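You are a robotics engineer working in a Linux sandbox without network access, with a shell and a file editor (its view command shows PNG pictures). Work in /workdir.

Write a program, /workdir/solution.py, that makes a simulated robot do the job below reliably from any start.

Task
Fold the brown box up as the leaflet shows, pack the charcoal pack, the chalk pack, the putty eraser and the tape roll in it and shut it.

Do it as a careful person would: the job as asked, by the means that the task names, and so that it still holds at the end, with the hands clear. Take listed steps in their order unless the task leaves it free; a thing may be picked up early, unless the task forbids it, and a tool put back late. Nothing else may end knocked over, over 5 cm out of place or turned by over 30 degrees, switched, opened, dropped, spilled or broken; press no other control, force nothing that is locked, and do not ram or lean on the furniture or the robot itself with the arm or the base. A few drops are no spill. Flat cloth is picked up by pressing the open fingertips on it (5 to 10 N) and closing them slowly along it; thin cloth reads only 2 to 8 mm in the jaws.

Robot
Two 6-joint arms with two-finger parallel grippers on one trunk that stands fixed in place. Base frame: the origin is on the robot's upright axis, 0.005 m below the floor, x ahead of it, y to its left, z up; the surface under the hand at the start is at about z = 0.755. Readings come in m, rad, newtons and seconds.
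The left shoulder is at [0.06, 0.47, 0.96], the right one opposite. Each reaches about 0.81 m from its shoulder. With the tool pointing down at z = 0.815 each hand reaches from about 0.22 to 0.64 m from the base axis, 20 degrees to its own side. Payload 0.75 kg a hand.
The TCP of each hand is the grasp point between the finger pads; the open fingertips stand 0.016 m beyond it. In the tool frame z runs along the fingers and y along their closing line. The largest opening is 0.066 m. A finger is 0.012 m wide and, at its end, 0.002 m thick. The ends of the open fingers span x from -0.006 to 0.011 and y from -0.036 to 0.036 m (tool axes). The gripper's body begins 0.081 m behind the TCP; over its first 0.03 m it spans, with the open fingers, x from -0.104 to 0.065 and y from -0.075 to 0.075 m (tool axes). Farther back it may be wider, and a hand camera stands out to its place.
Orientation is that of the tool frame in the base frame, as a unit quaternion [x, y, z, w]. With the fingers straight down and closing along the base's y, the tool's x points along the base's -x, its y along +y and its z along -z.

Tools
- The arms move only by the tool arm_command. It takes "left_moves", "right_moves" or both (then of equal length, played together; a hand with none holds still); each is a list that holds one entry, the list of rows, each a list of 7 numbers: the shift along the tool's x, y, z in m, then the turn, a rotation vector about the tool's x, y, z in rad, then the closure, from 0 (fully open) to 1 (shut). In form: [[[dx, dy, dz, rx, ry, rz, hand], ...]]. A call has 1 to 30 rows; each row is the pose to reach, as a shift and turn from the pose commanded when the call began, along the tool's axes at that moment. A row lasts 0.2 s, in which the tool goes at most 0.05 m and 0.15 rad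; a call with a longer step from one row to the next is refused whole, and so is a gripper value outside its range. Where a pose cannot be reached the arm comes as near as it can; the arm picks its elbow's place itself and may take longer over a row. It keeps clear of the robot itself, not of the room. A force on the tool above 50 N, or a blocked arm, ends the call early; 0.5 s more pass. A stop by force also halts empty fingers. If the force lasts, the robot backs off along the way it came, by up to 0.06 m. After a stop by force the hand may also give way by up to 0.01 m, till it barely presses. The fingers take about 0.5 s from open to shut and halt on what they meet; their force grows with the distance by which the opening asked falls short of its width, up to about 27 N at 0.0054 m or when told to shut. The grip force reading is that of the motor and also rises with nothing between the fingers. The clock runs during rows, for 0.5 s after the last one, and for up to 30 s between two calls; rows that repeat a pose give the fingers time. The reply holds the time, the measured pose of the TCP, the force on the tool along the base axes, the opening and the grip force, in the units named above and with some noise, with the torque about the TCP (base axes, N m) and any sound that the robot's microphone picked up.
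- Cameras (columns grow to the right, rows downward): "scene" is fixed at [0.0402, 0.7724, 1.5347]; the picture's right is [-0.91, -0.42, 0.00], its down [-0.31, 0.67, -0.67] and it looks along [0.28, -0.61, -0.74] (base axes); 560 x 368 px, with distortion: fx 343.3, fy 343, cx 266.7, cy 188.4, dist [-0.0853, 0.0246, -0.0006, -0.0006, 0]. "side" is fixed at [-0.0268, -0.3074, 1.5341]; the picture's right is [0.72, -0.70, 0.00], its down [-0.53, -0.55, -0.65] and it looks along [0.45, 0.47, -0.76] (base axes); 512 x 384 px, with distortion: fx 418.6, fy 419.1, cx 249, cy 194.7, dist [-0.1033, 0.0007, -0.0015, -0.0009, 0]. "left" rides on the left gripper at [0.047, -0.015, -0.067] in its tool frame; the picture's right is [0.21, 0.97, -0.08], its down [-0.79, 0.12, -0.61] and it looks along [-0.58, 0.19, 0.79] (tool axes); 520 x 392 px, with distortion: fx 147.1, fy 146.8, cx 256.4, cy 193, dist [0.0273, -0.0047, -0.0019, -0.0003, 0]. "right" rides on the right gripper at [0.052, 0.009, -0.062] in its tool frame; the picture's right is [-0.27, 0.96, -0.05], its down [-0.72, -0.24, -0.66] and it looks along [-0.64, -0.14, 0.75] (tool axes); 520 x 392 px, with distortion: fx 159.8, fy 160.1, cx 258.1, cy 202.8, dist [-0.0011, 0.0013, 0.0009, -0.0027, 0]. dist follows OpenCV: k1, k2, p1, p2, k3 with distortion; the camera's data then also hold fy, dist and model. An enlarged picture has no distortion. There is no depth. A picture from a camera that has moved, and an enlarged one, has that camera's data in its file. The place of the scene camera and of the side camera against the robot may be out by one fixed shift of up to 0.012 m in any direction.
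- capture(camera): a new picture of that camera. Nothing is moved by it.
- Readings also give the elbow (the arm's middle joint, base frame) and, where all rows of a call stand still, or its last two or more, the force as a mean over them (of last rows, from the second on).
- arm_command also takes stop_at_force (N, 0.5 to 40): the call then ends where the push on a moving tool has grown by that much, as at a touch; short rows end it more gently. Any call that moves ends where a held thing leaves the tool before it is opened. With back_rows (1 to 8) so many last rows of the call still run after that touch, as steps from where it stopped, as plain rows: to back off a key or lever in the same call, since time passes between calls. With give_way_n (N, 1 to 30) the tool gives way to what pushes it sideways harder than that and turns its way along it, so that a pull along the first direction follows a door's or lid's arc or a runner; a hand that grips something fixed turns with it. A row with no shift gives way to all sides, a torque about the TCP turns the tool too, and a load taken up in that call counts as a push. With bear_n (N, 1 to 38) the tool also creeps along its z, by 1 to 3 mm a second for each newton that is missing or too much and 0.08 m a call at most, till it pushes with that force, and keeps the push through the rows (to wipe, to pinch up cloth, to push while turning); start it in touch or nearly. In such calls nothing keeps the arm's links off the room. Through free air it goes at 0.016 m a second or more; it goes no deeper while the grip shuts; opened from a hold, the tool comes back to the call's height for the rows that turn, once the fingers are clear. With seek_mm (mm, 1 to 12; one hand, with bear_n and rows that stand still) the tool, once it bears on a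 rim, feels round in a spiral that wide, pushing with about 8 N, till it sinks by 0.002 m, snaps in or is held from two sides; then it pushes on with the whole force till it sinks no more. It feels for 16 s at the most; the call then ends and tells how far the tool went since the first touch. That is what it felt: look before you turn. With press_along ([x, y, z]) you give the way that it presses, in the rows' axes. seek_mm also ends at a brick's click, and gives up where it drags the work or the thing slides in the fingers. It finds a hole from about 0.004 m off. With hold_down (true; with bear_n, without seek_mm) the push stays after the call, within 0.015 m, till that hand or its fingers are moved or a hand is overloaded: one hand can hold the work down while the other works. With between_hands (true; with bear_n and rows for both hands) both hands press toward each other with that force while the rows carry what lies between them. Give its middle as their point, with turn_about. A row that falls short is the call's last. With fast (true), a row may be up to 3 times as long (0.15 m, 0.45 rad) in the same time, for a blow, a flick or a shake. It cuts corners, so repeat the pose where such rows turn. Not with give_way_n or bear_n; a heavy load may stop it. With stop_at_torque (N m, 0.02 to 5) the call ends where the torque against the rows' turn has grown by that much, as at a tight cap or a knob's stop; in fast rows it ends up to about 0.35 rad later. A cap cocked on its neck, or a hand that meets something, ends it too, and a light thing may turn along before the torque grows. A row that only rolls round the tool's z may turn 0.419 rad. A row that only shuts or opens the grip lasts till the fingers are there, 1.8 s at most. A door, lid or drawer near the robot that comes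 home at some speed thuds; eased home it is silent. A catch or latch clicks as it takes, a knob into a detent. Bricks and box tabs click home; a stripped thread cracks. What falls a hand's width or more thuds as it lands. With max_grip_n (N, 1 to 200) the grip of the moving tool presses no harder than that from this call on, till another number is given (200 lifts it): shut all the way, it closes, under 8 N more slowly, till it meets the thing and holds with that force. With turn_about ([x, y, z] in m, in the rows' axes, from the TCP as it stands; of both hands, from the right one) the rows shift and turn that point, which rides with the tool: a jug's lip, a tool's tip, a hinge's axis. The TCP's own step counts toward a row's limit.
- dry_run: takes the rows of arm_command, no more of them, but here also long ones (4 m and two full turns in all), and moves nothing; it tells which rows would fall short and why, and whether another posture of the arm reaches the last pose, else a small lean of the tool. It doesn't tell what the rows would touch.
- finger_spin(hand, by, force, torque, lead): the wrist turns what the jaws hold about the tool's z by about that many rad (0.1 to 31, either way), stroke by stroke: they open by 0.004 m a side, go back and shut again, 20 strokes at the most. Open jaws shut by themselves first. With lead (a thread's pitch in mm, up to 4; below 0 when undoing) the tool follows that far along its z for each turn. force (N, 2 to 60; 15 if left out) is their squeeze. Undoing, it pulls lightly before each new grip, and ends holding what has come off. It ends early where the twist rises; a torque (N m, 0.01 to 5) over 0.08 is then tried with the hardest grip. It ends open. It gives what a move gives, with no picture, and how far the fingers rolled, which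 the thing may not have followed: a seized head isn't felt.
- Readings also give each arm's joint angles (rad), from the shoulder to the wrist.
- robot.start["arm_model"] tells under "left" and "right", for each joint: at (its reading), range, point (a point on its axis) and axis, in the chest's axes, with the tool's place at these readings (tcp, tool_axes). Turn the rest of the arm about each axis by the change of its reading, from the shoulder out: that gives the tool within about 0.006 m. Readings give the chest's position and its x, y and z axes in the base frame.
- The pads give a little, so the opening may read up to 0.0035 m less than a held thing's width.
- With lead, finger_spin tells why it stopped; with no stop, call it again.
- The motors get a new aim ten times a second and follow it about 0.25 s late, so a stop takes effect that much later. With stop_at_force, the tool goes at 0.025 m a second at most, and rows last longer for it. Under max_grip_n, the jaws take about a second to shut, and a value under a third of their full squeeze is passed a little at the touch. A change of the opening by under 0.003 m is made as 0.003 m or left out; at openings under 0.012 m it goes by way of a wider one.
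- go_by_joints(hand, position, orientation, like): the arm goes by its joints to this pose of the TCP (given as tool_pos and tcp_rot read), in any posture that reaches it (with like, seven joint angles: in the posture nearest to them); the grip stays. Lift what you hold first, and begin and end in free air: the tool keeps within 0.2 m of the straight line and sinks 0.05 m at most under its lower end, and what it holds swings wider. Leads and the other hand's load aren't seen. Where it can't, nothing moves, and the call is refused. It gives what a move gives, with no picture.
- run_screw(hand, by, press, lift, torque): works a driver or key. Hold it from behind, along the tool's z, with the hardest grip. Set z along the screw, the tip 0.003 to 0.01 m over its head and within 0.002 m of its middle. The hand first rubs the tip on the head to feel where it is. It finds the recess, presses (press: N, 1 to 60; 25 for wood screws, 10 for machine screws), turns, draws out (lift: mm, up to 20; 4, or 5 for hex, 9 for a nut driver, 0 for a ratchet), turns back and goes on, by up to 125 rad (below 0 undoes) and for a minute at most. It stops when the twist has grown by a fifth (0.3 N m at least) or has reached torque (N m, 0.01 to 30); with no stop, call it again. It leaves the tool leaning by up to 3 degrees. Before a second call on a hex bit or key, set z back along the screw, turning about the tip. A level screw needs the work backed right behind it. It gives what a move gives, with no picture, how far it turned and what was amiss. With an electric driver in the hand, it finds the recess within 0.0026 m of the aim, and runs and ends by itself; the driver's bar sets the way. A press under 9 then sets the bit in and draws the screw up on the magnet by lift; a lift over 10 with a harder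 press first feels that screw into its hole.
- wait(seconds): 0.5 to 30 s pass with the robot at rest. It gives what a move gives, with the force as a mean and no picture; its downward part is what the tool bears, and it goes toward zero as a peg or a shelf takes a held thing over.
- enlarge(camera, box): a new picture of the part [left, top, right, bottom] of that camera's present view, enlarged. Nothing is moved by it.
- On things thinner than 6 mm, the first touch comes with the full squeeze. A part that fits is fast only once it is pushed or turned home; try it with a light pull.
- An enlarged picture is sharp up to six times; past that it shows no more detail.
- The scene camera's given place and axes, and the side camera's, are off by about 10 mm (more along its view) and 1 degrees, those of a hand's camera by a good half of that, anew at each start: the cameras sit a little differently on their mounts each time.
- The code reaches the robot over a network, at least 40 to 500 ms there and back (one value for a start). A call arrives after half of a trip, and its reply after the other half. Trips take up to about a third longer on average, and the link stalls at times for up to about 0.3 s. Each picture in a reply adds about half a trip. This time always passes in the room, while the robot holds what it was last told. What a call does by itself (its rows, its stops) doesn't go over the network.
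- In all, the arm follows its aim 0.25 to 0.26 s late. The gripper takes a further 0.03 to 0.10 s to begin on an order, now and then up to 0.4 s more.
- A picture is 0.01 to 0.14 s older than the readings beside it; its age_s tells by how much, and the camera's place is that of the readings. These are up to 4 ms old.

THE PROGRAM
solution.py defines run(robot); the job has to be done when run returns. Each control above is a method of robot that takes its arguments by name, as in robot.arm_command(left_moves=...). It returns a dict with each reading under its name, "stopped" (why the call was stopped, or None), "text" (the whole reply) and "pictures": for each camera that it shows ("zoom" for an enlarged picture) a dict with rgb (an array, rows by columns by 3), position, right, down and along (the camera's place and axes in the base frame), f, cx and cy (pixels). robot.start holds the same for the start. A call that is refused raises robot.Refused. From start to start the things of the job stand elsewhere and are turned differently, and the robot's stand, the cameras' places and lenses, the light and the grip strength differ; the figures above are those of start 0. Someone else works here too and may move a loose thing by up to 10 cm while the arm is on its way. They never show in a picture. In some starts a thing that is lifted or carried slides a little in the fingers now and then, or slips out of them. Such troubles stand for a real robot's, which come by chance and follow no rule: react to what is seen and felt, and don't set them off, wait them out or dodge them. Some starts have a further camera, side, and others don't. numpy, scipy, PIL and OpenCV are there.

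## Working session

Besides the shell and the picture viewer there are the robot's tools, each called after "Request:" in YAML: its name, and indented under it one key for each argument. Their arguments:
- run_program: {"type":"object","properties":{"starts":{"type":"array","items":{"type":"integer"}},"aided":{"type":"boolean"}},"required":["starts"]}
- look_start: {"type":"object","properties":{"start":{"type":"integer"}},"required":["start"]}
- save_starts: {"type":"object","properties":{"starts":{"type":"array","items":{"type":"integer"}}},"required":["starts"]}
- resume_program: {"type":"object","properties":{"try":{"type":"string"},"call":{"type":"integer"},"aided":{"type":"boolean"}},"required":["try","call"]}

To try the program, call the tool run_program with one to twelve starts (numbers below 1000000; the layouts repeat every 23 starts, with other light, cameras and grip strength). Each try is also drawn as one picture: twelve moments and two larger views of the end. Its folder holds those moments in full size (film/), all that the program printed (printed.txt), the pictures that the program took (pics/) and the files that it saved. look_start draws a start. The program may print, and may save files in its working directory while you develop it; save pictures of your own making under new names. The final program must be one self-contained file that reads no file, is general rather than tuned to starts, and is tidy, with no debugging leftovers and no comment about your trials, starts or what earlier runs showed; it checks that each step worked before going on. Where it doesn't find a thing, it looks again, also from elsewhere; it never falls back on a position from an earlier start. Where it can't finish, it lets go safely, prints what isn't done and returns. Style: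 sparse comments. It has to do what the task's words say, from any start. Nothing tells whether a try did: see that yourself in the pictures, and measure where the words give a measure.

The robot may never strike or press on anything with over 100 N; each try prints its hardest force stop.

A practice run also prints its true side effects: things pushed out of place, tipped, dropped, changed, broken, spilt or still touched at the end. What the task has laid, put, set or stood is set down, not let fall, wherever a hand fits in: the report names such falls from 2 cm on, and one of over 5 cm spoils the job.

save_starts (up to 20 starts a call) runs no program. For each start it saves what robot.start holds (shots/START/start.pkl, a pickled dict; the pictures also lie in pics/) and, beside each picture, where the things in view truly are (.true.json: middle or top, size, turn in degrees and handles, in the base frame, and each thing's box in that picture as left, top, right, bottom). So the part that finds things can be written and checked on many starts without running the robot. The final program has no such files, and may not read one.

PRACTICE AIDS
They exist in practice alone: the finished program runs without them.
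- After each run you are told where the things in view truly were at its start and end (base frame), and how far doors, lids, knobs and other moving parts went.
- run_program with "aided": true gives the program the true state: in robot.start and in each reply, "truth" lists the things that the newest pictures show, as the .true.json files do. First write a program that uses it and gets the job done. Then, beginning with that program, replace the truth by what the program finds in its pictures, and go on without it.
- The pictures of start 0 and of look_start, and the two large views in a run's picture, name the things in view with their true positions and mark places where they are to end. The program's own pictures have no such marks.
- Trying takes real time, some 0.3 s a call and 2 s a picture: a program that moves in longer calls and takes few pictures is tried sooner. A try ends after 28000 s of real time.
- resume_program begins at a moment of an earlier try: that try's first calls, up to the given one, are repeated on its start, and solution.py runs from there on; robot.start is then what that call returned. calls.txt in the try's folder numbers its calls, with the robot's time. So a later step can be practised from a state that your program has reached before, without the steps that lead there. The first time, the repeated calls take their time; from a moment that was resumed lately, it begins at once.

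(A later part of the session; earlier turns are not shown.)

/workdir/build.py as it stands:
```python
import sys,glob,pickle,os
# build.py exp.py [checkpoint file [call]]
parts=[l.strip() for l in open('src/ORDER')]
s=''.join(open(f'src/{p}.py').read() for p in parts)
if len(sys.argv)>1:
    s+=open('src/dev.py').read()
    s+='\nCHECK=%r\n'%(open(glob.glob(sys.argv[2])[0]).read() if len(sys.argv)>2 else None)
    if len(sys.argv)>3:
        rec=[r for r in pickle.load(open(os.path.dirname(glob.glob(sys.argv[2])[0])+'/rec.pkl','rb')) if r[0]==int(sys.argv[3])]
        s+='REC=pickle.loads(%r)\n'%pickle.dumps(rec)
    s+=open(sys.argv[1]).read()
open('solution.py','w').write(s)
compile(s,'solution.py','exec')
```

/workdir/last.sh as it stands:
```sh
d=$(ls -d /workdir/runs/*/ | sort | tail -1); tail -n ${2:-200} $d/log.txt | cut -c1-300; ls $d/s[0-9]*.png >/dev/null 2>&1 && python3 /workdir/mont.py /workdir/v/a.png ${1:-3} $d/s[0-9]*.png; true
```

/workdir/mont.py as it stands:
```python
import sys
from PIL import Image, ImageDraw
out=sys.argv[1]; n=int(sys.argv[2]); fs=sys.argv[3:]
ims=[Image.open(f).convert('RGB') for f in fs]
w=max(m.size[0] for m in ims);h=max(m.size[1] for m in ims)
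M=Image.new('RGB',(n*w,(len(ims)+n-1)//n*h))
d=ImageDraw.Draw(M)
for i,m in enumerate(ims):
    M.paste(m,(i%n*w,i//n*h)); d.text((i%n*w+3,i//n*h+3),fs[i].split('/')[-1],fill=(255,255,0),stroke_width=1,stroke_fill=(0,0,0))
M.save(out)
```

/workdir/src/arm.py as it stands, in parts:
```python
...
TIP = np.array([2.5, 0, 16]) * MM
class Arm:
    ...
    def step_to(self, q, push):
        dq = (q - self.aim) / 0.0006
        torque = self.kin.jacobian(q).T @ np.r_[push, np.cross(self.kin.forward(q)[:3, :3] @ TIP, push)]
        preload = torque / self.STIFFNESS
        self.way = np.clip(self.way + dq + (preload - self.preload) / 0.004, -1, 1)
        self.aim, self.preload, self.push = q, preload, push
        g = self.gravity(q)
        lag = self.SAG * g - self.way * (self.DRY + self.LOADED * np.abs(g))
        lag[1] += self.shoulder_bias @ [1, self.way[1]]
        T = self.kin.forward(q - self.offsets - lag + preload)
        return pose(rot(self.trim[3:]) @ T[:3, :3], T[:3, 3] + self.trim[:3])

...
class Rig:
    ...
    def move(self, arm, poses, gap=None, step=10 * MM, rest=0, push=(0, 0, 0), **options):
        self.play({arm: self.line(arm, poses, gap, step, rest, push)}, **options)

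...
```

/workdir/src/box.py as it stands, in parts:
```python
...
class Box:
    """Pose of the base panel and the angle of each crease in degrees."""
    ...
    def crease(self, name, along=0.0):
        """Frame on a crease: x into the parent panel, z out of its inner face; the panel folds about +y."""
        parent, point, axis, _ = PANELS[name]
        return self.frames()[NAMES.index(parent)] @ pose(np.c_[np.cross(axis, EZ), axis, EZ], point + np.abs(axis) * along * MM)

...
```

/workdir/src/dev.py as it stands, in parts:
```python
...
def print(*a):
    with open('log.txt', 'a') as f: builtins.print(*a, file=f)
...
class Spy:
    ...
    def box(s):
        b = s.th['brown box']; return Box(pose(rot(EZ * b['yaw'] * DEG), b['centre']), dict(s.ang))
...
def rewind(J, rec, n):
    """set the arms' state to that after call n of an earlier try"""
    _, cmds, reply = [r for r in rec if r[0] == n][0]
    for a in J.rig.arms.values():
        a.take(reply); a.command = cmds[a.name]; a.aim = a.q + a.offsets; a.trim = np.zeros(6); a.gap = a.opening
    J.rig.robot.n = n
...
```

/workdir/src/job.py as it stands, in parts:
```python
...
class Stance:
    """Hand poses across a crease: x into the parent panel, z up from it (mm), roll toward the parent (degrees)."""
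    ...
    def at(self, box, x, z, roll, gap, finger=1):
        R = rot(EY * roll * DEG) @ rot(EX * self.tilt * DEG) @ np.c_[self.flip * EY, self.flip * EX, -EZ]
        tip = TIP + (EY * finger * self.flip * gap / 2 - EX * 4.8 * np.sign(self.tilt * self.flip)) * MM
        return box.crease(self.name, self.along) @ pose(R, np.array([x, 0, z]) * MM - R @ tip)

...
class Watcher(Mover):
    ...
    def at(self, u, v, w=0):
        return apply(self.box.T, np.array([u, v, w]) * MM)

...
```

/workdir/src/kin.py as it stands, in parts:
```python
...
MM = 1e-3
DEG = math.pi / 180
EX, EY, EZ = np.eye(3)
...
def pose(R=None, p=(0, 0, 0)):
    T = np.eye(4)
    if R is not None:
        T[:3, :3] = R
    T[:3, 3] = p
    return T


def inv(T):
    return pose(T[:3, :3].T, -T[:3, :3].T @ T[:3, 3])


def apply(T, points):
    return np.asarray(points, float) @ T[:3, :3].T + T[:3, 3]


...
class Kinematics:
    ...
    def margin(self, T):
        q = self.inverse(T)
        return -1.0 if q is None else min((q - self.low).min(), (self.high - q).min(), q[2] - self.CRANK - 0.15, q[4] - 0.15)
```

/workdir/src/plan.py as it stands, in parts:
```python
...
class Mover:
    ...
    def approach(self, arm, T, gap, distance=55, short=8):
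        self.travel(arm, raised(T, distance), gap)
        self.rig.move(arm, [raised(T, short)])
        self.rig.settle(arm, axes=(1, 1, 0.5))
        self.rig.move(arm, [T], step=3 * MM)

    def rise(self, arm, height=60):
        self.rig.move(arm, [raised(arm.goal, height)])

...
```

Request:
resume_program:
  try: "032_start0"
  call: 197
  aided: true

```text
start 0: the program ran to its end; ended at 587 s after 71 calls; force stops 0; side effects: none; picture: runs/036_start0/film.png
truly, at the start (base frame, m): brown box middle [0.468, 0.219, 0.756], turned 13.0 degrees; charcoal pack middle [0.326, -0.111, 0.771], turned 107.0 degrees; brown box inside top [0.468, 0.221, 0.758], turned 13.0 degrees; chalk pack middle [0.409, -0.101, 0.771], turned 160.0 degrees; putty eraser middle [0.484, -0.08, 0.771], turned 111.0 degrees; tape roll middle [0.576, -0.013, 0.771], turned -128.0 degrees; narrow green board middle [0.447, -0.073, 0.758], turned 108.0 degrees; red drape middle [0.419, -0.323, 0.773], its own corners [[0.386, -0.309, 0.755], [0.342, -0.379, 0.772], [0.495, -0.379, 0.755], [0.438, -0.234, 0.755]], 28% lying open; brown box left side middle [0.357, 0.193, 0.756], turned to 0.0 degrees (shut 90.0, open 0.0); brown box left front ear middle [0.386, 0.074, 0.756], turned to -0.0 degrees (shut 90.0, open 0.0); brown box left back ear middle [0.33, 0.308, 0.756], turned to 0.0 degrees (shut 90.0, open 0.0); brown box inner wall middle [0.508, 0.053, 0.756], turned to 0.0 degrees (shut 90.0, open 0.0); brown box front wall middle [0.496, 0.103, 0.756], turned to -0.0 degrees (shut 90.0, open 0.0); brown box wall top middle [0.502, 0.078, 0.756], turned to -0.0 degrees (shut 90.0, open 0.0); brown box back wall middle [0.44, 0.335, 0.756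], turned to -0.0 degrees (shut 90.0, open 0.0); brown box left lid wing middle [0.311, 0.425, 0.756], turned to 0.0 degrees (shut 90.0, open 0.0)
truly, at the end (base frame, m): brown box middle [0.374, 0.237, 0.756], turned 0.0 degrees; charcoal pack middle [0.326, -0.111, 0.771], turned 107.0 degrees; brown box inside top [0.374, 0.239, 0.758], turned 0.0 degrees; chalk pack middle [0.409, -0.101, 0.771], turned 160.0 degrees; putty eraser middle [0.484, -0.08, 0.771], turned 111.0 degrees; tape roll middle [0.576, -0.013, 0.771], turned -128.0 degrees; brown box right back ear middle [0.488, 0.356, 0.758], turned to 1.2 degrees (shut 90.0, open 0.0); brown box right side middle [0.488, 0.237, 0.757], turned to 1.6 degrees (shut 90.0, open 0.0); brown box back wall middle [0.374, 0.357, 0.756], turned to -0.9 degrees (shut 90.0, open 0.0); brown box right lid wing middle [0.479, 0.474, 0.756], turned to 0.2 degrees (shut 90.0, open 0.0); brown box lid middle [0.374, 0.471, 0.756], turned to 0.8 degrees (shut 90.0, open 0.0); brown box left back ear middle [0.279, 0.356, 0.779], turned to -1.1 degrees (shut 90.0, open 0.0); brown box left side middle [0.279, 0.237, 0.779], turned to 81.0 degrees (shut 90.0, open 0.0); brown box right front ear middle [0.488, 0.116, 0.757], turned to 0.2 degrees (shut 90.0, open 0.0); brown box left lid wing middle [0.27, 0.474, 0.756], turned to 0.3 degrees (shut 90.0, open 0.0); brown box lid flap middle [0.374, 0.58, 0.756], turned to 0.0 degrees (shut 90.0, open 0.0)
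truly, parts that move: brown box left side turns from 90 (shut) to 0 (open) degrees: 0 at the start, 0 to 81.5 on the way, 81 at the end; brown box left front ear turns from 90 (shut) to 0 (open) degrees: -0 at the start, -0 to -0 on the way, -0 at the end; brown box left back ear turns from 90 (shut) to 0 (open) degrees: 0 at the start, -1.1 to 0 on the way, -1.1 at the end; brown box inner wall turns from 90 (shut) to 0 (open) degrees: 0 at the start, 0 to 0 on the way, -0 at the end; brown box front wall turns from 90 (shut) to 0 (open) degrees: -0 at the start, -0 to 0.3 on the way, 0.3 at the end; brown box wall top turns from 90 (shut) to 0 (open) degrees: -0 at the start, -0 to -0 on the way, -0 at the end; brown box back wall turns from 90 (shut) to 0 (open) degrees: -0 at the start, -1.7 to 0.1 on the way, -0.9 at the end; brown box left lid wing turns from 90 (shut) to 0 (open) degrees: 0 at the start, 0 to 0.3 on the way, 0.3 at the end
```

```bash
cd /workdir && ./last.sh 2
```

```text
press [0.7, 1.9] [-45.8, 0.6] o46.5 g1.3 [8, 0, 18] 0.0 396 0
squeeze [-2.0, 0.7] [-40.6, -0.2] o38.6 g12.7 [14, -2, 0] -0.0 393 0
seat [-0.3, -0.9] [-43.1, -0.7] o42.8 g0.1 [15, -3, -1] 0.0 392 0
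squeeze [-1.9, -1.0] [-41.0, -0.6] o39.1 g6.8 [18, -5, 0] 0.2 393 0
roll3 [-1.0, -1.1] [-40.0, 1.1] o39.1 g6.7 [18, -4, 0] 2.8 393 0
roll6 [-0.8, -1.1] [-39.7, 3.3] o39.1 g6.4 [17, -4, -4] 5.7 392 0
roll9 [-0.6, -1.0] [-39.2, 5.1] o39.1 g7.2 [16, -3, -5] 7.1 392 0
roll12 [-0.3, -0.7] [-38.6, 7.3] o39.1 g6.5 [16, -4, -5] 8.1 392 0
roll15 [-0.1, -0.8] [-37.9, 9.3] o39.1 g6.3 [16, -4, -5] 9.5 391 0
  #211 ! stopped in row 3 (left hand): the held thing left the tool; the commanded pose is now the measured one
roll25 [-2.3, -0.4] [-30.3, 12.2] o30.7 g0.0 [14, -5, -7] 1.7 393 0
up [-0.5, 64.0] [-45.1, 67.5] o44.7 g0.0 [-2, 0, -9] 1.4 391 0
press [2.6, 2.0] [-45.6, -0.1] o48.2 g1.4 [1, 0, 17] 1.4 391 0
squeeze [-0.8, 1.5] [-39.4, -0.0] o38.6 g12.3 [8, -2, 1] 1.1 387 0
seat [2.6, 1.7] [-40.9, 1.3] o43.5 g2.4 [11, -3, 5] 1.1 386 0
squeeze [-0.9, 0.8] [-39.8, 0.8] o38.9 g7.1 [14, -3, 0] 0.6 387 0
roll3 [-0.5, -0.2] [-39.6, 1.6] o39.1 g7.5 [18, -5, 0] 1.9 387 0
roll6 [-0.1, -1.0] [-39.0, 2.7] o39.1 g7.6 [16, -4, 0] 3.7 387 0
roll9 [0.1, -1.0] [-38.4, 4.5] o38.9 g6.9 [16, -5, -1] 6.3 387 0
  #227 ! stopped in row 1 (left hand): the held thing left the tool; the commanded pose is now the measured one
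  #228 ! stopped in row 1 (left hand): the held thing left the tool; the commanded pose is now the measured one
roll12 [-2.8, -0.7] [-31.9, 5.2] o29.7 g0.1 [15, -5, -7] 0.3 390 0
up [-0.4, 64.7] [-45.6, 68.6] o45.4 g0.1 [-1, 1, -8] 0.3 385 0
press [-0.9, 1.9] [-46.5, 0.4] o45.6 g0.7 [6, -2, 15] 0.3 385 0
squeeze [-0.9, 0.7] [-39.4, -0.5] o38.6 g13.3 [14, -3, 0] -0.0 382 0
seat [0.9, -0.5] [-41.1, -0.9] o42.0 g0.1 [11, -3, 2] 0.0 380 0
squeeze [-1.3, -0.9] [-39.9, -0.9] o38.6 g12.8 [9, -3, 1] 0.1 382 0
roll3 [-1.3, -0.9] [-39.8, 0.9] o38.6 g12.8 [15, -2, -1] 2.7 382 0
roll6 [-1.3, -1.0] [-39.7, 3.0] o38.6 g12.5 [16, -3, -1] 5.5 382 0
roll9 [-0.7, -0.8] [-38.9, 5.1] o38.6 g11.8 [15, -5, -6] 8.3 381 0
roll12 [-0.4, -0.6] [-38.2, 7.1] o38.6 g12.1 [15, -4, -4] 10.6 381 0
roll15 [-0.2, -0.8] [-37.8, 9.1] o38.8 g12.7 [15, -3, -4] 12.3 381 0
  #247 ! stopped in row 3 (left hand): the held thing left the tool; the commanded pose is now the measured one
roll25 [-3.6, -0.5] [-30.9, 12.0] o30.1 g0.0 [14, -4, -8] 2.7 384 0
up [-0.9, 63.1] [-46.2, 67.2] o45.4 g0.1 [-1, 0, -8] 1.4 381 0
press [-1.0, 1.8] [-46.5, 0.5] o45.5 g0.6 [10, -4, 16] 1.4 381 0
squeeze [-1.0, 0.3] [-39.6, -0.9] o38.6 g13.3 [12, -1, 0] 0.2 378 0
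seat [1.1, -0.9] [-41.3, -1.0] o42.4 g0.0 [11, -3, 1] 0.2 376 0
squeeze [-1.2, -0.9] [-39.7, -1.0] o38.5 g17.8 [16, -5, -1] 0.2 378 0
roll3 [-1.1, -0.7] [-39.6, 1.0] o38.5 g17.8 [16, -5, 0] 2.8 378 0
roll6 [-0.9, -0.7] [-39.2, 3.1] o38.5 g18.3 [15, -4, -6] 5.9 378 0
roll9 [-0.6, -0.5] [-38.6, 5.2] o38.5 g18.2 [15, -4, -5] 8.6 378 0
roll12 [-0.8, -0.9] [-38.6, 6.8] o38.5 g18.4 [15, -3, -5] 11.0 378 0
roll15 [-0.7, -0.8] [-38.1, 9.0] o38.6 g18.2 [15, -3, -4] 13.1 378 0
  #265 ! stopped in row 3 (left hand): the held thing left the tool; the commanded pose is now the measured one
roll25 [-2.8, -0.2] [-29.6, 12.1] o29.4 g0.0 [12, -4, -10] 4.9 378 0
up [-0.3, 64.5] [-44.8, 68.3] o44.7 g0.2 [-2, 1, -8] 1.6 374 0
CHECKPOINT end call 268
```

```bash
cd /workdir && sed -n 34,41p runs/032_start0/calls.txt | cut -c1-100; cat > src/e2.py <<'E'
def experiment(J,rig,L,R,spy):
    rewind(J,REC,40)
    name=('side',-1); J.frame[2,3]+=0.0028
    J.box=Box(J.frame@spy.box().T)
    s=max((Stance(name,112,f,t) for f in (1,-1) for t in (0,)),key=lambda s:L.kin.margin(s.at(J.box,3,1.5,0,50)))
    def tips():
        C=inv(J.box.crease(name))@L.tool
        return [(apply(C,TIP+EY*f*s.flip*L.opening/2)/MM)[::2].round(1).tolist() for f in (1,-1)]
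    def b(tag): print(tag,*tips(),f'o{L.opening*1000:.1f} g{spy.last["left_grip_force"]}',L.force.round().astype(int).tolist(),spy.ang.get(name),round(spy.th['brown box']['centre'][0]*1000),spy.th['brown box']['centre'][2])
    for grip in (6,):
        press=-8*EZ
        J.approach(L,s.at(J.box,0,1.5,-1.8,47),47*MM); 
        rig.move(L,[L.goal],push=press,rest=1); b('press')
        rig.move(L,[s.at(J.box,0,1.5,-1.8,43)],30*MM,push=press,rest=3,max_grip_n=14); b('squeeze')
        rig.move(L,[s.at(J.box,-1.5,-1.5,0,42)],43*MM,push=press,rest=3); b('seat')
        rig.move(L,[s.at(J.box,-1.5,-1.5,0,40)],30*MM,push=-3*EZ,rest=3,max_grip_n=grip); b('squeeze')
        for r in (3,6,9,12):
            rig.move(L,[s.at(J.box,-1.5,-1.5+3.5*math.sin(r*DEG),r,39)],30*MM,step=5*MM,push=-3*EZ); b(f'roll{r}')
            if L.opening<0.034: break
        rig.move(L,[s.at(J.box,0,3,5,45)],45*MM,rest=1); J.rise(L,60); b('up')
    J.box=Box(J.frame@spy.box().T); s=Stance(name,70,s.flip,0); press=-14*EZ
    J.approach(L,s.at(J.box,3,1.5,-2.5,51),51*MM); 
    rig.move(L,[L.goal],push=press,rest=1); b('press')
    rig.move(L,[s.at(J.box,3,1.5,-2.5,48)],31*MM,push=press,rest=3,max_grip_n=9); b('squeeze')
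    for r in (0,3,5,7,10,15,25):
        rig.move(L,[s.at(J.box,3,1.5,r,47)],31*MM,step=5*MM,push=press); b(f'roll{r}')
        if L.opening<0.038: break
    rig.move(L,[s.at(J.box,3,3,5,55)],55*MM,rest=1); J.rise(L,60); b('up')
E
python3 build.py src/e2.py 'runs/032_start0/ck_end.txt' 40
```

```text
34 89.1 s arm_command
35 89.6 s capture
36 94.3 s arm_command
37 94.8 s capture
38 95.5 s enlarge
39 96.3 s enlarge
40 105.8 s arm_command
41 107.8 s arm_command
```

Request:
resume_program:
  try: "032_start0"
  call: 40
  aided: true

```text
start 0: the program ran to its end; ended at 156 s after 29 calls; force stops 0; side effects: none; picture: runs/037_start0/film.png
truly, at the start (base frame, m): brown box middle [0.468, 0.219, 0.756], turned 13.0 degrees; charcoal pack middle [0.326, -0.111, 0.771], turned 107.0 degrees; brown box inside top [0.468, 0.221, 0.758], turned 13.0 degrees; chalk pack middle [0.409, -0.101, 0.771], turned 160.0 degrees; putty eraser middle [0.484, -0.08, 0.771], turned 111.0 degrees; tape roll middle [0.576, -0.013, 0.771], turned -128.0 degrees; narrow green board middle [0.447, -0.073, 0.758], turned 108.0 degrees; red drape middle [0.419, -0.323, 0.773], its own corners [[0.386, -0.309, 0.755], [0.342, -0.379, 0.772], [0.495, -0.379, 0.755], [0.438, -0.234, 0.755]], 28% lying open; brown box left side middle [0.357, 0.193, 0.756], turned to 0.0 degrees (shut 90.0, open 0.0); brown box left front ear middle [0.386, 0.074, 0.756], turned to -0.0 degrees (shut 90.0, open 0.0); brown box left back ear middle [0.33, 0.308, 0.756], turned to 0.0 degrees (shut 90.0, open 0.0); brown box inner wall middle [0.508, 0.053, 0.756], turned to 0.0 degrees (shut 90.0, open 0.0); brown box front wall middle [0.496, 0.103, 0.756], turned to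 -0.0 degrees (shut 90.0, open 0.0); brown box wall top middle [0.502, 0.078, 0.756], turned to -0.0 degrees (shut 90.0, open 0.0); brown box back wall middle [0.44, 0.335, 0.756], turned to -0.0 degrees (shut 90.0, open 0.0); brown box left lid wing middle [0.311, 0.425, 0.756], turned to 0.0 degrees (shut 90.0, open 0.0)
truly, at the end (base frame, m): brown box middle [0.477, 0.222, 0.756], turned 14.0 degrees; charcoal pack middle [0.326, -0.111, 0.771], turned 107.0 degrees; brown box inside top [0.477, 0.224, 0.758], turned 14.0 degrees; chalk pack middle [0.409, -0.101, 0.771], turned 160.0 degrees; putty eraser middle [0.484, -0.08, 0.771], turned 111.0 degrees; tape roll middle [0.576, -0.013, 0.771], turned -128.0 degrees; brown box left back ear middle [0.338, 0.31, 0.757], turned to 1.3 degrees (shut 90.0, open 0.0); brown box left side middle [0.367, 0.195, 0.756], turned to 0.0 degrees (shut 90.0, open 0.0); brown box back wall middle [0.449, 0.338, 0.756], turned to -0.0 degrees (shut 90.0, open 0.0); brown box left lid wing middle [0.319, 0.426, 0.756], turned to 0.0 degrees (shut 90.0, open 0.0); brown box left front ear middle [0.396, 0.077, 0.756], turned to 0.0 degrees (shut 90.0, open 0.0); brown box lid middle [0.421, 0.449, 0.756], turned to 0.0 degrees (shut 90.0, open 0.0); brown box front wall middle [0.506, 0.106, 0.756], turned to 0.1 degrees (shut 90.0, open 0.0); brown box right back ear middle [0.559, 0.365, 0.756], turned to 0.0 degrees (shut 90.0, open 0.0); brown box right side middle [0.588, 0.25, 0.756], turned to 0.1 degrees (shut 90.0, open 0.0); brown box wall top middle [0.512, 0.081, 0.756], turned to 0.0 degrees (shut 90.0, open 0.0)
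truly, parts that move: brown box left side turns from 90 (shut) to 0 (open) degrees: 0 at the start, 0 to 10.7 on the way, 0 at the end; brown box left front ear turns from 90 (shut) to 0 (open) degrees: -0 at the start, -0 to -0 on the way, 0 at the end; brown box left back ear turns from 90 (shut) to 0 (open) degrees: 0 at the start, -0.3 to 1.3 on the way, 1.3 at the end; brown box inner wall turns from 90 (shut) to 0 (open) degrees: 0 at the start, 0 to 0 on the way, 0 at the end; brown box front wall turns from 90 (shut) to 0 (open) degrees: -0 at the start, -0 to 0.1 on the way, 0.1 at the end; brown box wall top turns from 90 (shut) to 0 (open) degrees: -0 at the start, -0 to -0 on the way, 0 at the end; brown box back wall turns from 90 (shut) to 0 (open) degrees: -0 at the start, -0.1 to -0 on the way, -0 at the end; brown box left lid wing turns from 90 (shut) to 0 (open) degrees: 0 at the start, 0 to 0 on the way, 0 at the end
```

```bash
cd /workdir && ./last.sh 2
```

```text
press [-0.7, 1.3] [-47.9, -0.2] o47.2 g1.0 [8, -4, 10] 0.0 468 0.756
squeeze [-5.6, -0.5] [-44.2, -1.4] o38.6 g13.0 [-6, 1, 9] -0.0 466 0.756
seat [-3.2, -1.7] [-45.6, -1.6] o42.4 g0.0 [-11, 7, 11] 0.0 468 0.756
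squeeze [-3.5, -1.7] [-42.6, -1.6] o39.1 g5.6 [-12, 8, 9] 0.2 468 0.756
roll3 [-3.2, -1.5] [-42.3, 0.5] o39.1 g4.9 [-13, 7, 9] 2.9 468 0.756
roll6 [-2.9, -1.3] [-41.8, 2.7] o39.1 g5.0 [-11, 7, 5] 5.6 469 0.756
roll9 [-3.1, -1.2] [-41.7, 4.6] o39.1 g5.7 [-10, 6, 3] 6.3 470 0.757
roll12 [-3.3, -0.4] [-41.6, 7.5] o39.1 g5.6 [-11, 5, 4] 7.2 470 0.757
up [-0.1, 64.9] [-44.8, 68.9] o44.9 g0.0 [-1, 2, -10] 1.4 471 0.756
press [2.6, 1.5] [-48.7, -1.0] o51.4 g1.3 [10, -8, 15] 1.4 471 0.756
squeeze [1.9, 1.6] [-44.5, -0.5] o46.5 g8.0 [-1, 1, 10] 1.4 470 0.756
roll0 [0.4, 1.3] [-44.8, 1.4] o45.2 g8.4 [-6, 2, 16] 4.2 470 0.756
roll3 [0.2, 1.6] [-44.8, 4.0] o45.1 g7.5 [-8, 3, 10] 7.0 470 0.756
roll5 [0.3, 1.7] [-44.6, 5.3] o45.1 g7.7 [-8, 5, 11] 8.7 470 0.756
roll7 [0.4, 1.6] [-44.2, 6.7] o44.9 g7.5 [-10, 5, 14] 10.7 470 0.756
roll10 [0.3, 1.7] [-41.0, 8.7] o41.9 g0.1 [-10, 5, 13] 0.0 470 0.756
roll15 [-2.7, 1.6] [-32.3, 9.1] o30.5 g0.1 [-8, 5, 12] 0.0 470 0.756
up [2.6, 65.8] [-52.6, 70.4] o55.4 g0.1 [-1, 1, -9] 0.0 477 0.756
CHECKPOINT end call 69
```

```bash
cd /workdir && cat > src/e2.py <<'E'
def experiment(J,rig,L,R,spy):
    rewind(J,REC,40)
    name=('side',-1); J.frame[2,3]+=0.0028
    J.box=Box(J.frame@spy.box().T)
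    s=max((Stance(name,112,f,t) for f in (1,-1) for t in (0,)),key=lambda s:L.kin.margin(s.at(J.box,3,1.5,0,50)))
    def tips():
        C=inv(J.box.crease(name))@L.tool
        return [(apply(C,TIP+EY*f*s.flip*L.opening/2)/MM)[::2].round(1).tolist() for f in (1,-1)]
    def b(tag): print(tag,*tips(),f'o{L.opening*1000:.1f} g{spy.last["left_grip_force"]}',L.force.round().astype(int).tolist(),np.round(spy.last['left_moment'],2).tolist(),spy.ang.get(name),spy.ang.get(('back ear',-1)),round(spy.th['brown box']['centre'][0]*1000),spy.th['brown box']['centre'][2])
    for grip in (200,):
        press=-8*EZ
        J.approach(L,s.at(J.box,0,1.5,-1.8,47),47*MM); 
        rig.move(L,[L.goal],push=press,rest=1); b('press')
        rig.move(L,[s.at(J.box,0,1.5,-1.8,43)],30*MM,push=press,rest=3,max_grip_n=14); b('squeeze')
        rig.move(L,[s.at(J.box,-1.5,-1.5,0,42)],43*MM,push=press,rest=3); b('seat')
        rig.move(L,[s.at(J.box,-3.5,-1.5,0,40)],30*MM,push=-6*EZ,rest=3,max_grip_n=grip); b('squeeze')
        for r in (6,12,15,18,21,24,27,30,35,40,50):
            rig.move(L,[s.at(J.box,-3.5,-1.5+3.5*math.sin(r*DEG),r,39)],30*MM,step=5*MM,push=-5*EZ); b(f'roll{r}')
            if L.opening<0.034: break
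        else:
            for g in (18,14,11,9,7,5,4,3,2):
                rig.move(L,[L.goal],30*MM,push=-5*EZ,rest=2,max_grip_n=g); b(f'g{g}')
                if L.opening<0.034: break
        rig.move(L,[s.at(J.box,0,3,5,45)],45*MM,rest=1); J.rise(L,60); b('up')
E
python3 build.py src/e2.py 'runs/032_start0/ck_end.txt' 40
```

```text
(no output)
```

Request:
resume_program:
  try: "032_start0"
  call: 40
  aided: true

```text
start 0: the program ran to its end; ended at 160 s after 32 calls; force stops 0; side effects: none; picture: runs/038_start0/film.png
truly, at the start (base frame, m): brown box middle [0.468, 0.219, 0.756], turned 13.0 degrees; charcoal pack middle [0.326, -0.111, 0.771], turned 107.0 degrees; brown box inside top [0.468, 0.221, 0.758], turned 13.0 degrees; chalk pack middle [0.409, -0.101, 0.771], turned 160.0 degrees; putty eraser middle [0.484, -0.08, 0.771], turned 111.0 degrees; tape roll middle [0.576, -0.013, 0.771], turned -128.0 degrees; narrow green board middle [0.447, -0.073, 0.758], turned 108.0 degrees; red drape middle [0.419, -0.323, 0.773], its own corners [[0.386, -0.309, 0.755], [0.342, -0.379, 0.772], [0.495, -0.379, 0.755], [0.438, -0.234, 0.755]], 28% lying open; brown box left side middle [0.357, 0.193, 0.756], turned to 0.0 degrees (shut 90.0, open 0.0); brown box left front ear middle [0.386, 0.074, 0.756], turned to -0.0 degrees (shut 90.0, open 0.0); brown box left back ear middle [0.33, 0.308, 0.756], turned to 0.0 degrees (shut 90.0, open 0.0); brown box inner wall middle [0.508, 0.053, 0.756], turned to 0.0 degrees (shut 90.0, open 0.0); brown box front wall middle [0.496, 0.103, 0.756], turned to -0.0 degrees (shut 90.0, open 0.0); brown box wall top middle [0.502, 0.078, 0.756], turned to -0.0 degrees (shut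 90.0, open 0.0); brown box back wall middle [0.44, 0.335, 0.756], turned to -0.0 degrees (shut 90.0, open 0.0); brown box left lid wing middle [0.311, 0.425, 0.756], turned to 0.0 degrees (shut 90.0, open 0.0)
truly, at the end (base frame, m): brown box middle [0.471, 0.219, 0.756], turned 13.0 degrees; charcoal pack middle [0.326, -0.111, 0.771], turned 107.0 degrees; brown box inside top [0.47, 0.221, 0.758], turned 13.0 degrees; chalk pack middle [0.409, -0.101, 0.771], turned 160.0 degrees; putty eraser middle [0.484, -0.08, 0.771], turned 111.0 degrees; tape roll middle [0.576, -0.013, 0.771], turned -128.0 degrees; brown box left back ear middle [0.335, 0.309, 0.765], turned to -1.2 degrees (shut 90.0, open 0.0); brown box left side middle [0.362, 0.194, 0.766], turned to 25.7 degrees (shut 90.0, open 0.0); brown box back wall middle [0.444, 0.336, 0.756], turned to -0.0 degrees (shut 90.0, open 0.0); brown box left lid wing middle [0.315, 0.426, 0.756], turned to 0.1 degrees (shut 90.0, open 0.0); brown box lid middle [0.418, 0.447, 0.756], turned to 0.0 degrees (shut 90.0, open 0.0); brown box left front ear middle [0.39, 0.075, 0.766], turned to -0.0 degrees (shut 90.0, open 0.0); brown box right back ear middle [0.555, 0.361, 0.756], turned to 0.2 degrees (shut 90.0, open 0.0); brown box right lid wing middle [0.519, 0.473, 0.756], turned to 0.1 degrees (shut 90.0, open 0.0); brown box right side middle [0.582, 0.245, 0.756], turned to 0.1 degrees (shut 90.0, open 0.0); brown box front wall middle [0.498, 0.103, 0.756], turned to 0.2 degrees (shut 90.0, open 0.0)
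truly, parts that move: brown box left side turns from 90 (shut) to 0 (open) degrees: 0 at the start, -0.3 to 47.5 on the way, 25.7 at the end; brown box left front ear turns from 90 (shut) to 0 (open) degrees: -0 at the start, -0 to -0 on the way, -0 at the end; brown box left back ear turns from 90 (shut) to 0 (open) degrees: 0 at the start, -1.8 to 0 on the way, -1.2 at the end; brown box inner wall turns from 90 (shut) to 0 (open) degrees: 0 at the start, 0 to 0 on the way, 0 at the end; brown box front wall turns from 90 (shut) to 0 (open) degrees: -0 at the start, -0 to 0.2 on the way, 0.2 at the end; brown box wall top turns from 90 (shut) to 0 (open) degrees: -0 at the start, -0 to -0 on the way, -0 at the end; brown box back wall turns from 90 (shut) to 0 (open) degrees: -0 at the start, -0.3 to -0 on the way, -0 at the end; brown box left lid wing turns from 90 (shut) to 0 (open) degrees: 0 at the start, 0 to 0.1 on the way, 0.1 at the end
```

```bash
cd /workdir && ./last.sh 2
```

```text
press [-2.0, 1.1] [-49.3, -0.6] o47.3 g1.1 [3, -1, 8] [-0.16, -0.34, 0.01] 0.0 0.0 468 0.756
squeeze [-7.4, -1.0] [-46.0, -1.8] o38.6 g11.8 [-13, 3, 7] [-0.26, -0.28, 0.09] 0.0 -0.0 465 0.756
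seat [-5.6, -1.6] [-47.7, -1.5] o42.1 g0.1 [-13, 7, 15] [-0.06, -0.6, -0.06] 0.0 -0.0 466 0.756
squeeze [-7.4, -1.7] [-45.8, -1.7] o38.4 g22.5 [12, -5, -2] [0.17, 0.45, 0.04] -0.3 -0.0 465 0.756
roll6 [-6.8, -1.2] [-45.0, 2.8] o38.4 g22.7 [-13, 6, 10] [-0.09, -0.52, -0.01] 5.7 -0.2 465 0.756
roll12 [-6.7, -0.8] [-44.4, 7.0] o38.4 g23.0 [-13, 4, 5] [0.01, -0.51, 0.03] 11.5 -0.7 466 0.756
roll15 [-6.7, -0.8] [-43.8, 9.0] o38.4 g22.9 [-12, 5, 6] [0.06, -0.57, 0.01] 14.2 -0.8 466 0.756
roll18 [-6.6, -0.6] [-43.2, 11.0] o38.4 g22.8 [-13, 5, 7] [0.11, -0.57, 0.02] 17.0 -0.9 466 0.756
roll21 [-5.8, -0.6] [-41.8, 12.7] o38.4 g23.0 [-12, 4, 5] [0.05, -0.61, -0.02] 19.4 -1.0 466 0.756
roll24 [-5.5, -0.3] [-40.7, 15.0] o38.4 g22.5 [-12, 4, 5] [0.03, -0.58, -0.07] 22.3 -1.0 467 0.756
roll27 [-4.8, -0.3] [-39.2, 16.8] o38.4 g23.0 [-14, 4, 6] [0.06, -0.64, -0.07] 25.0 -1.2 467 0.756
roll30 [-4.2, 0.0] [-37.7, 18.8] o38.4 g22.8 [-13, 5, 6] [0.03, -0.58, 0.12] 27.7 -1.2 468 0.756
roll35 [-3.9, 0.2] [-35.8, 21.6] o38.4 g22.2 [-13, 4, 9] [0.15, -0.56, -0.06] 32.6 -1.4 469 0.756
roll40 [-4.0, 0.3] [-33.7, 24.6] o38.4 g22.4 [-15, 4, 9] [0.18, -0.56, -0.02] 37.4 -1.7 469 0.756
roll50 [-3.7, 1.3] [-28.9, 30.3] o38.4 g22.8 [-14, 4, 12] [0.17, -0.55, -0.07] 47.1 -1.8 469 0.756
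g18 [-3.8, 1.6] [-28.8, 30.7] o38.4 g16.0 [-17, 5, 11] [0.1, -0.55, 0.12] 47.5 -1.8 469 0.756
g14 [-3.7, 1.6] [-28.7, 30.7] o38.4 g13.4 [-13, 4, 11] [0.03, -0.43, 0.08] 47.5 -1.8 469 0.756
g11 [-3.7, 1.6] [-28.7, 30.7] o38.4 g11.1 [-13, 4, 12] [-0.01, -0.55, 0.1] 47.5 -1.8 469 0.756
g9 [-3.7, 1.6] [-28.7, 30.7] o38.4 g10.9 [-14, 5, 12] [0.02, -0.5, 0.1] 47.5 -1.7 469 0.756
g7 [-3.6, 1.5] [-28.7, 30.8] o38.5 g8.3 [-13, 4, 13] [0.06, -0.52, 0.06] 47.5 -1.7 469 0.756
g5 [-3.6, 1.5] [-28.7, 30.8] o38.5 g5.6 [-13, 3, 13] [0.07, -0.57, 0.04] 47.5 -1.7 469 0.756
g4 [-3.6, 1.5] [-28.7, 30.8] o38.5 g5.6 [-13, 4, 13] [0.08, -0.53, 0.02] 47.5 -1.7 469 0.756
g3 [-3.6, 1.5] [-28.7, 30.8] o38.6 g2.5 [-13, 4, 13] [0.15, -0.54, -0.01] 47.5 -1.7 469 0.756
g2 [-3.6, 1.5] [-28.7, 30.8] o38.6 g3.2 [-13, 3, 12] [0.13, -0.58, 0.0] 47.5 -1.7 469 0.756
up [-2.5, 62.9] [-47.0, 66.8] o44.7 g0.0 [-2, 1, -10] [-0.19, -0.28, 0.08] 25.7 -1.2 471 0.756
CHECKPOINT end call 72
```

```bash
cd /workdir && sed -i 's|    rewind(J,REC,40)||; s|name=(.side.,-1); J.frame\[2,3\]+=0.0028|name=("side",1); J.frame[2,3]+=0.004|; s|J.box=Box(J.frame@spy.box().T)|J.box.T=J.frame@spy.box().T|; s|(.back ear.,-1)|("back ear",1)|; s|for g in (18,14,11,9,7,5,4,3,2)|for g in (7,2)|; s|(6,12,15,18,21,24,27,30,35,40,50)|(6,12,15,18,21,25,35,50)|' src/e2.py && python3 build.py src/e2.py 'runs/032_start0/ck_end.txt'
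```

```text
(no output)
```

Request:
resume_program:
  try: "032_start0"
  call: 197
  aided: true

```text
start 0: the program ran to its end; ended at 495 s after 11 calls; force stops 0; side effects: none; picture: runs/039_start0/film.png
truly, at the start (base frame, m): brown box middle [0.468, 0.219, 0.756], turned 13.0 degrees; charcoal pack middle [0.326, -0.111, 0.771], turned 107.0 degrees; brown box inside top [0.468, 0.221, 0.758], turned 13.0 degrees; chalk pack middle [0.409, -0.101, 0.771], turned 160.0 degrees; putty eraser middle [0.484, -0.08, 0.771], turned 111.0 degrees; tape roll middle [0.576, -0.013, 0.771], turned -128.0 degrees; narrow green board middle [0.447, -0.073, 0.758], turned 108.0 degrees; red drape middle [0.419, -0.323, 0.773], its own corners [[0.386, -0.309, 0.755], [0.342, -0.379, 0.772], [0.495, -0.379, 0.755], [0.438, -0.234, 0.755]], 28% lying open; brown box left side middle [0.357, 0.193, 0.756], turned to 0.0 degrees (shut 90.0, open 0.0); brown box left front ear middle [0.386, 0.074, 0.756], turned to -0.0 degrees (shut 90.0, open 0.0); brown box left back ear middle [0.33, 0.308, 0.756], turned to 0.0 degrees (shut 90.0, open 0.0); brown box inner wall middle [0.508, 0.053, 0.756], turned to 0.0 degrees (shut 90.0, open 0.0); brown box front wall middle [0.496, 0.103, 0.756], turned to -0.0 degrees (shut 90.0, open 0.0); brown box wall top middle [0.502, 0.078, 0.756], turned to -0.0 degrees (shut 90.0, open 0.0); brown box back wall middle [0.44, 0.335, 0.756], turned to -0.0 degrees (shut 90.0, open 0.0); brown box left lid wing middle [0.311, 0.425, 0.756], turned to 0.0 degrees (shut 90.0, open 0.0)
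truly, at the end (base frame, m): brown box middle [0.391, 0.234, 0.756], turned 1.0 degrees; charcoal pack middle [0.326, -0.111, 0.771], turned 107.0 degrees; brown box inside top [0.391, 0.236, 0.758], turned 1.0 degrees; chalk pack middle [0.409, -0.101, 0.771], turned 160.0 degrees; putty eraser middle [0.484, -0.08, 0.771], turned 111.0 degrees; tape roll middle [0.576, -0.013, 0.771], turned -128.0 degrees; brown box right back ear middle [0.504, 0.354, 0.756], turned to -0.0 degrees (shut 90.0, open 0.0); brown box right side middle [0.505, 0.235, 0.756], turned to 0.1 degrees (shut 90.0, open 0.0); brown box back wall middle [0.39, 0.354, 0.756], turned to -0.0 degrees (shut 90.0, open 0.0); brown box right lid wing middle [0.494, 0.472, 0.756], turned to 0.3 degrees (shut 90.0, open 0.0); brown box lid middle [0.389, 0.468, 0.756], turned to 0.0 degrees (shut 90.0, open 0.0); brown box left back ear middle [0.295, 0.352, 0.778], turned to -1.1 degrees (shut 90.0, open 0.0); brown box left side middle [0.296, 0.233, 0.779], turned to 81.3 degrees (shut 90.0, open 0.0); brown box right front ear middle [0.506, 0.114, 0.756], turned to 0.3 degrees (shut 90.0, open 0.0); brown box left lid wing middle [0.285, 0.47, 0.756], turned to 0.0 degrees (shut 90.0, open 0.0); brown box lid flap middle [0.388, 0.577, 0.756], turned to 0.0 degrees (shut 90.0, open 0.0)
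truly, parts that move: brown box left side turns from 90 (shut) to 0 (open) degrees: 0 at the start, 0 to 81.5 on the way, 81.3 at the end; brown box left front ear turns from 90 (shut) to 0 (open) degrees: -0 at the start, -0 to -0 on the way, -0 at the end; brown box left back ear turns from 90 (shut) to 0 (open) degrees: 0 at the start, -1.1 to 0 on the way, -1.1 at the end; brown box inner wall turns from 90 (shut) to 0 (open) degrees: 0 at the start, 0 to 0 on the way, -0 at the end; brown box front wall turns from 90 (shut) to 0 (open) degrees: -0 at the start, -0 to 0.3 on the way, 0.3 at the end; brown box wall top turns from 90 (shut) to 0 (open) degrees: -0 at the start, -0 to -0 on the way, -0 at the end; brown box back wall turns from 90 (shut) to 0 (open) degrees: -0 at the start, -0 to -0 on the way, -0 at the end; brown box left lid wing turns from 90 (shut) to 0 (open) degrees: 0 at the start, 0 to 0 on the way, 0 at the end
```

```bash
cd /workdir && ./last.sh 2
```

```text
press [0.2, 1.6] [-46.3, 0.2] o46.5 g0.8 [7, -1, 17] [-0.22, 0.44, 0.02] 0.0 0.2 396 0.756
squeeze [-6.6, 1.6] [-37.8, 0.9] o31.2 g2.9 [14, -2, -2] [-0.12, 0.02, 0.04] 0.0 -0.0 391 0.756
seat [-0.8, 1.5] [-43.9, 2.0] o43.1 g0.1 [16, -4, 3] [-0.08, 0.49, 0.08] 0.0 -0.0 391 0.756
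squeeze [-7.9, 1.7] [-37.3, 1.8] o29.4 g0.1 [-17, 5, 13] [-0.24, -0.53, 0.06] -0.0 0.0 393 0.756
roll6 [-7.6, 1.8] [-37.4, 5.1] o30.0 g0.0 [15, -3, -1] [-0.02, 0.36, 0.07] -0.0 -0.0 393 0.756
up [1.3, 63.8] [-43.6, 67.9] o45.1 g0.0 [-2, 1, -9] [-0.05, -0.3, -0.07] 0.1 -0.0 391 0.756
CHECKPOINT end call 208
```

```bash
cd /workdir && cat > src/e2.py <<'E'
def experiment(J,rig,L,R,spy):
    J.frame[2,3]+=0.0037
    for name,w,along,grip,force in ((('side',1),45,-35,14,22),(('wing',1),36,0,14,22),(('wing',-1),36,0,18,26),('flap',36,0,12,18),('top',50.5,0,14,22)):
        J.box.T=J.frame@spy.box().T
        s=max((Stance(name,along,f,0) for f in (1,-1)),key=lambda s:L.kin.margin(s.at(J.box,3,1.5,15,50)))
        def tips():
            C=inv(J.box.crease(name))@L.tool
            return [(apply(C,TIP+EY*f*s.flip*L.opening/2)/MM)[::2].round(1).tolist() for f in (1,-1)]
        def b(tag): print(tag,*tips(),f'o{L.opening*1000:.1f} g{spy.last["left_grip_force"]}',L.force.round().astype(int).tolist(),spy.ang.get(name),spy.th['brown box']['centre'][:2])
        press=-force*EZ; print(name,s.flip)
        J.approach(L,s.at(J.box,4,1.5,-160/(w+4),w+7),(w+7)*MM)
        rig.move(L,[L.goal],push=press,rest=1); b('press')
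        rig.move(L,[s.at(J.box,4,1.5,-160/(w+4),w+4)],(w-12)*MM,push=press,rest=3,max_grip_n=8); b('squeeze')
        rig.move(L,[s.at(J.box,4,1.5,-1,w+3)],push=press); b('start')
        rig.move(L,[L.goal],push=press,rest=2,max_grip_n=grip); b('harder')
        for r in (12,25):
            rig.move(L,[s.at(J.box,4,1.5,r,w+3)],step=5*MM,push=press); b(f'roll{r}')
        rig.move(L,[s.at(J.box,4,3,5,w+10)],(w+10)*MM,rest=1); J.rise(L,60); b('up')
        J.box.angles[name]=spy.ang.get(name,15)
E
python3 build.py src/e2.py 'runs/032_start0/ck_end.txt'
```

```text
(no output)
```

Request:
resume_program:
  try: "032_start0"
  call: 197
  aided: true

```text
start 0: the program ran to its end; ended at 514 s after 19 calls; force stops 1, the hardest at 50 N; side effects: kit box right dust is still touched; picture: runs/040_start0/film.png
truly, at the start (base frame, m): brown box middle [0.468, 0.219, 0.756], turned 13.0 degrees; charcoal pack middle [0.326, -0.111, 0.771], turned 107.0 degrees; brown box inside top [0.468, 0.221, 0.758], turned 13.0 degrees; chalk pack middle [0.409, -0.101, 0.771], turned 160.0 degrees; putty eraser middle [0.484, -0.08, 0.771], turned 111.0 degrees; tape roll middle [0.576, -0.013, 0.771], turned -128.0 degrees; narrow green board middle [0.447, -0.073, 0.758], turned 108.0 degrees; red drape middle [0.419, -0.323, 0.773], its own corners [[0.386, -0.309, 0.755], [0.342, -0.379, 0.772], [0.495, -0.379, 0.755], [0.438, -0.234, 0.755]], 28% lying open; brown box left side middle [0.357, 0.193, 0.756], turned to 0.0 degrees (shut 90.0, open 0.0); brown box left front ear middle [0.386, 0.074, 0.756], turned to -0.0 degrees (shut 90.0, open 0.0); brown box left back ear middle [0.33, 0.308, 0.756], turned to 0.0 degrees (shut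 90.0, open 0.0); brown box inner wall middle [0.508, 0.053, 0.756], turned to 0.0 degrees (shut 90.0, open 0.0); brown box front wall middle [0.496, 0.103, 0.756], turned to -0.0 degrees (shut 90.0, open 0.0); brown box wall top middle [0.502, 0.078, 0.756], turned to -0.0 degrees (shut 90.0, open 0.0); brown box back wall middle [0.44, 0.335, 0.756], turned to -0.0 degrees (shut 90.0, open 0.0); brown box left lid wing middle [0.311, 0.425, 0.756], turned to 0.0 degrees (shut 90.0, open 0.0)
truly, at the end (base frame, m): brown box middle [0.389, 0.236, 0.756], turned 0.0 degrees; charcoal pack middle [0.326, -0.111, 0.771], turned 107.0 degrees; brown box inside top [0.389, 0.238, 0.758], turned 0.0 degrees; chalk pack middle [0.409, -0.101, 0.771], turned 160.0 degrees; putty eraser middle [0.484, -0.08, 0.771], turned 111.0 degrees; tape roll middle [0.576, -0.013, 0.771], turned -128.0 degrees; brown box right lid wing middle [0.494, 0.472, 0.756], turned to 0.0 degrees (shut 90.0, open 0.0); brown box lid middle [0.389, 0.47, 0.756], turned to 0.0 degrees (shut 90.0, open 0.0); brown box right back ear middle [0.503, 0.355, 0.756], turned to 0.2 degrees (shut 90.0, open 0.0); brown box back wall middle [0.389, 0.356, 0.756], turned to -0.0 degrees (shut 90.0, open 0.0); brown box lid flap middle [0.39, 0.579, 0.756], turned to 0.0 degrees (shut 90.0, open 0.0); brown box left lid wing middle [0.285, 0.473, 0.756], turned to 0.0 degrees (shut 90.0, open 0.0); brown box left back ear middle [0.294, 0.355, 0.778], turned to -1.1 degrees (shut 90.0, open 0.0); brown box right side middle [0.503, 0.236, 0.756], turned to 0.0 degrees (shut 90.0, open 0.0); orange t-shirt middle [0.765, 0.53, 0.787], its own corners (two of the hem, then the upper outer ends) [[0.844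, 0.536, 0.756], [0.773, 0.526, 0.756], [0.715, 0.627, 0.756], [0.821, 0.454, 0.756]], the middle of its top edge [0.681, 0.551, 0.76], 21% lying open; brown box left side middle [0.294, 0.237, 0.779], turned to 81.3 degrees (shut 90.0, open 0.0)
truly, parts that move: brown box left side turns from 90 (shut) to 0 (open) degrees: 0 at the start, 0 to 81.5 on the way, 81.3 at the end; brown box left front ear turns from 90 (shut) to 0 (open) degrees: -0 at the start, -1.1 to -0 on the way, -1.1 at the end; brown box left back ear turns from 90 (shut) to 0 (open) degrees: 0 at the start, -1.1 to 0 on the way, -1.1 at the end; brown box inner wall turns from 90 (shut) to 0 (open) degrees: 0 at the start, 0 to 0 on the way, -0 at the end; brown box front wall turns from 90 (shut) to 0 (open) degrees: -0 at the start, -0 to 0.3 on the way, 0.2 at the end; brown box wall top turns from 90 (shut) to 0 (open) degrees: -0 at the start, -0 to -0 on the way, -0 at the end; brown box back wall turns from 90 (shut) to 0 (open) degrees: -0 at the start, -0 to -0 on the way, -0 at the end; brown box left lid wing turns from 90 (shut) to 0 (open) degrees: 0 at the start, 0 to 0 on the way, 0 at the end
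```

```bash
cd /workdir && ./last.sh 2
```

```text
('side', 1) 1
press [3.8, 1.5] [-47.6, -1.0] o51.4 g0.1 [15, -8, 31] 0.0 [0.396, 0.236]
squeeze [3.5, 1.2] [-44.8, -1.1] o48.4 g7.3 [12, -6, 13] 0.1 [0.396, 0.236]
start [3.8, 1.5] [-44.6, 1.0] o48.4 g6.7 [22, -11, 13] 2.6 [0.396, 0.236]
harder [1.9, 1.4] [-39.5, 0.9] o41.4 g12.5 [8, -3, 13] 0.0 [0.391, 0.237]
roll12 [2.3, 1.6] [-31.3, 8.2] o34.2 g0.1 [18, -14, 10] -0.0 [0.39, 0.237]
roll25 [3.3, 1.8] [-27.6, 15.6] o33.9 g0.1 [16, -12, 8] 0.0 [0.389, 0.237]
up [3.4, 60.7] [-51.1, 65.5] o54.7 g0.1 [-1, 0, -8] 0.0 [0.389, 0.236]
('wing', 1) -1
  #216 ! stops so far: 1, the hardest at 50 N | stopped in row 2 (left hand): the force on the tool passed its limit at 50 N (the readings are from after the stop); the commanded pose is now the measured one
nt(J, J.rig, J.rig.left, J.rig.right, spy)
         ~~~~~~~~~~^^^^^^^^^^^^^^^^^^^^^^^^^^^^^^^^^^^^^^^^
  File "solution.py", line 1423, in experiment
    rig.move(L,[L.goal],push=press,rest=1); b('press')
    ~~~~~~~~^^^^^^^^^^^^^^^^^^^^^^^^^^^^^^
  File "solution.py", line 445, in move
    self.play({arm: self.line(arm, poses, gap, step, rest, push)}, **options)
    ~~~~~~~~~^^^^^^^^^^^^^^^^^^^^^^^^^^^^^^^^^^^^^^^^^^^^^^^^^^^^^^^^^^^^^^^^
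  File "solution.py", line 430, in play
    raise Stopped(reply['stopped'])
<run_path>.Stopped: stopped in row 2 (left hand): the force on the tool passed its limit at 50 N (the readings are from after the stop); the commanded pose is now the measured one

CHECKPOINT end call 216
```

```bash
cd /workdir && sed -i 's|self.LOADED \* np.abs(g))|self.LOADED * np.abs(g - torque))|' src/arm.py && cat > src/e2.py <<'E'
def experiment(J,rig,L,R,spy):
    J.frame[2,3]+=0.0037
    name,w,along=('side',1),45,-35
    for grip,force,pre,tilt,flip in ((9,18,0,0,1),(11,18,0,0,1),(13,18,0,0,1),(9,18,1,0,1),(11,18,1,0,1),(11,18,0,15,1),(11,18,0,-15,1),(11,18,0,0,-1),(13,26,0,0,1)):
        for stage in range(pre+1):
            J.box.T=J.frame@spy.box().T
            s=Stance(name,along,flip,tilt)
            def tips():
                C=inv(J.box.crease(name))@L.tool
                return [round(apply(C,TIP+EY*f*s.flip*L.opening/2)[2]/MM,1) for f in (1,-1)]
            out=[]
            def b(tag): out.append(f'{tag} z{tips()[0]}/{tips()[1]} o{L.opening*1000:.1f} F{L.force[2]:.0f} a{spy.ang.get(name)}')
            press=-force*EZ; x=9; r0=-175/(w+x)
            J.approach(L,s.at(J.box,x,1.5,r0,w+x+3),(w+x+3)*MM,20)
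            rig.move(L,[L.goal],push=press,rest=1)
            rig.move(L,[s.at(J.box,x,1.5,r0,w+x)],(w-5)*MM,push=press,rest=3,max_grip_n=grip); b('sq')
            for r in ((3,) if stage<pre else (6,10)):
                rig.move(L,[s.at(J.box,x,1.5,r,w+x)],step=5*MM,push=press); b(f'r{r}')
            rig.move(L,[s.at(J.box,x,1.5,-1,w+x)],step=5*MM,push=press)
            rig.move(L,[s.at(J.box,x,3,0,w+x+6)],(w+x+6)*MM,rest=1); J.rise(L,15); out.append(f'rest{spy.ang.get(name)} x{spy.th["brown box"]["centre"][0]}')
            print((grip,force,pre,tilt,flip),' | '.join(out))
        J.box.T=J.frame@spy.box().T
        rig.move(L,[s.at(J.box,-30,10,0,0)],0); rig.move(L,[s.at(J.box,-30,1.5,0,0)],push=-12*EZ,rest=1)
        rig.move(L,[pose(None,[0.396-J.box.T[0,3],0,0])@L.goal],push=-12*EZ,rest=1); J.rise(L,15)
E
python3 build.py src/e2.py 'runs/032_start0/ck_end.txt'
```

```text
(no output)
```

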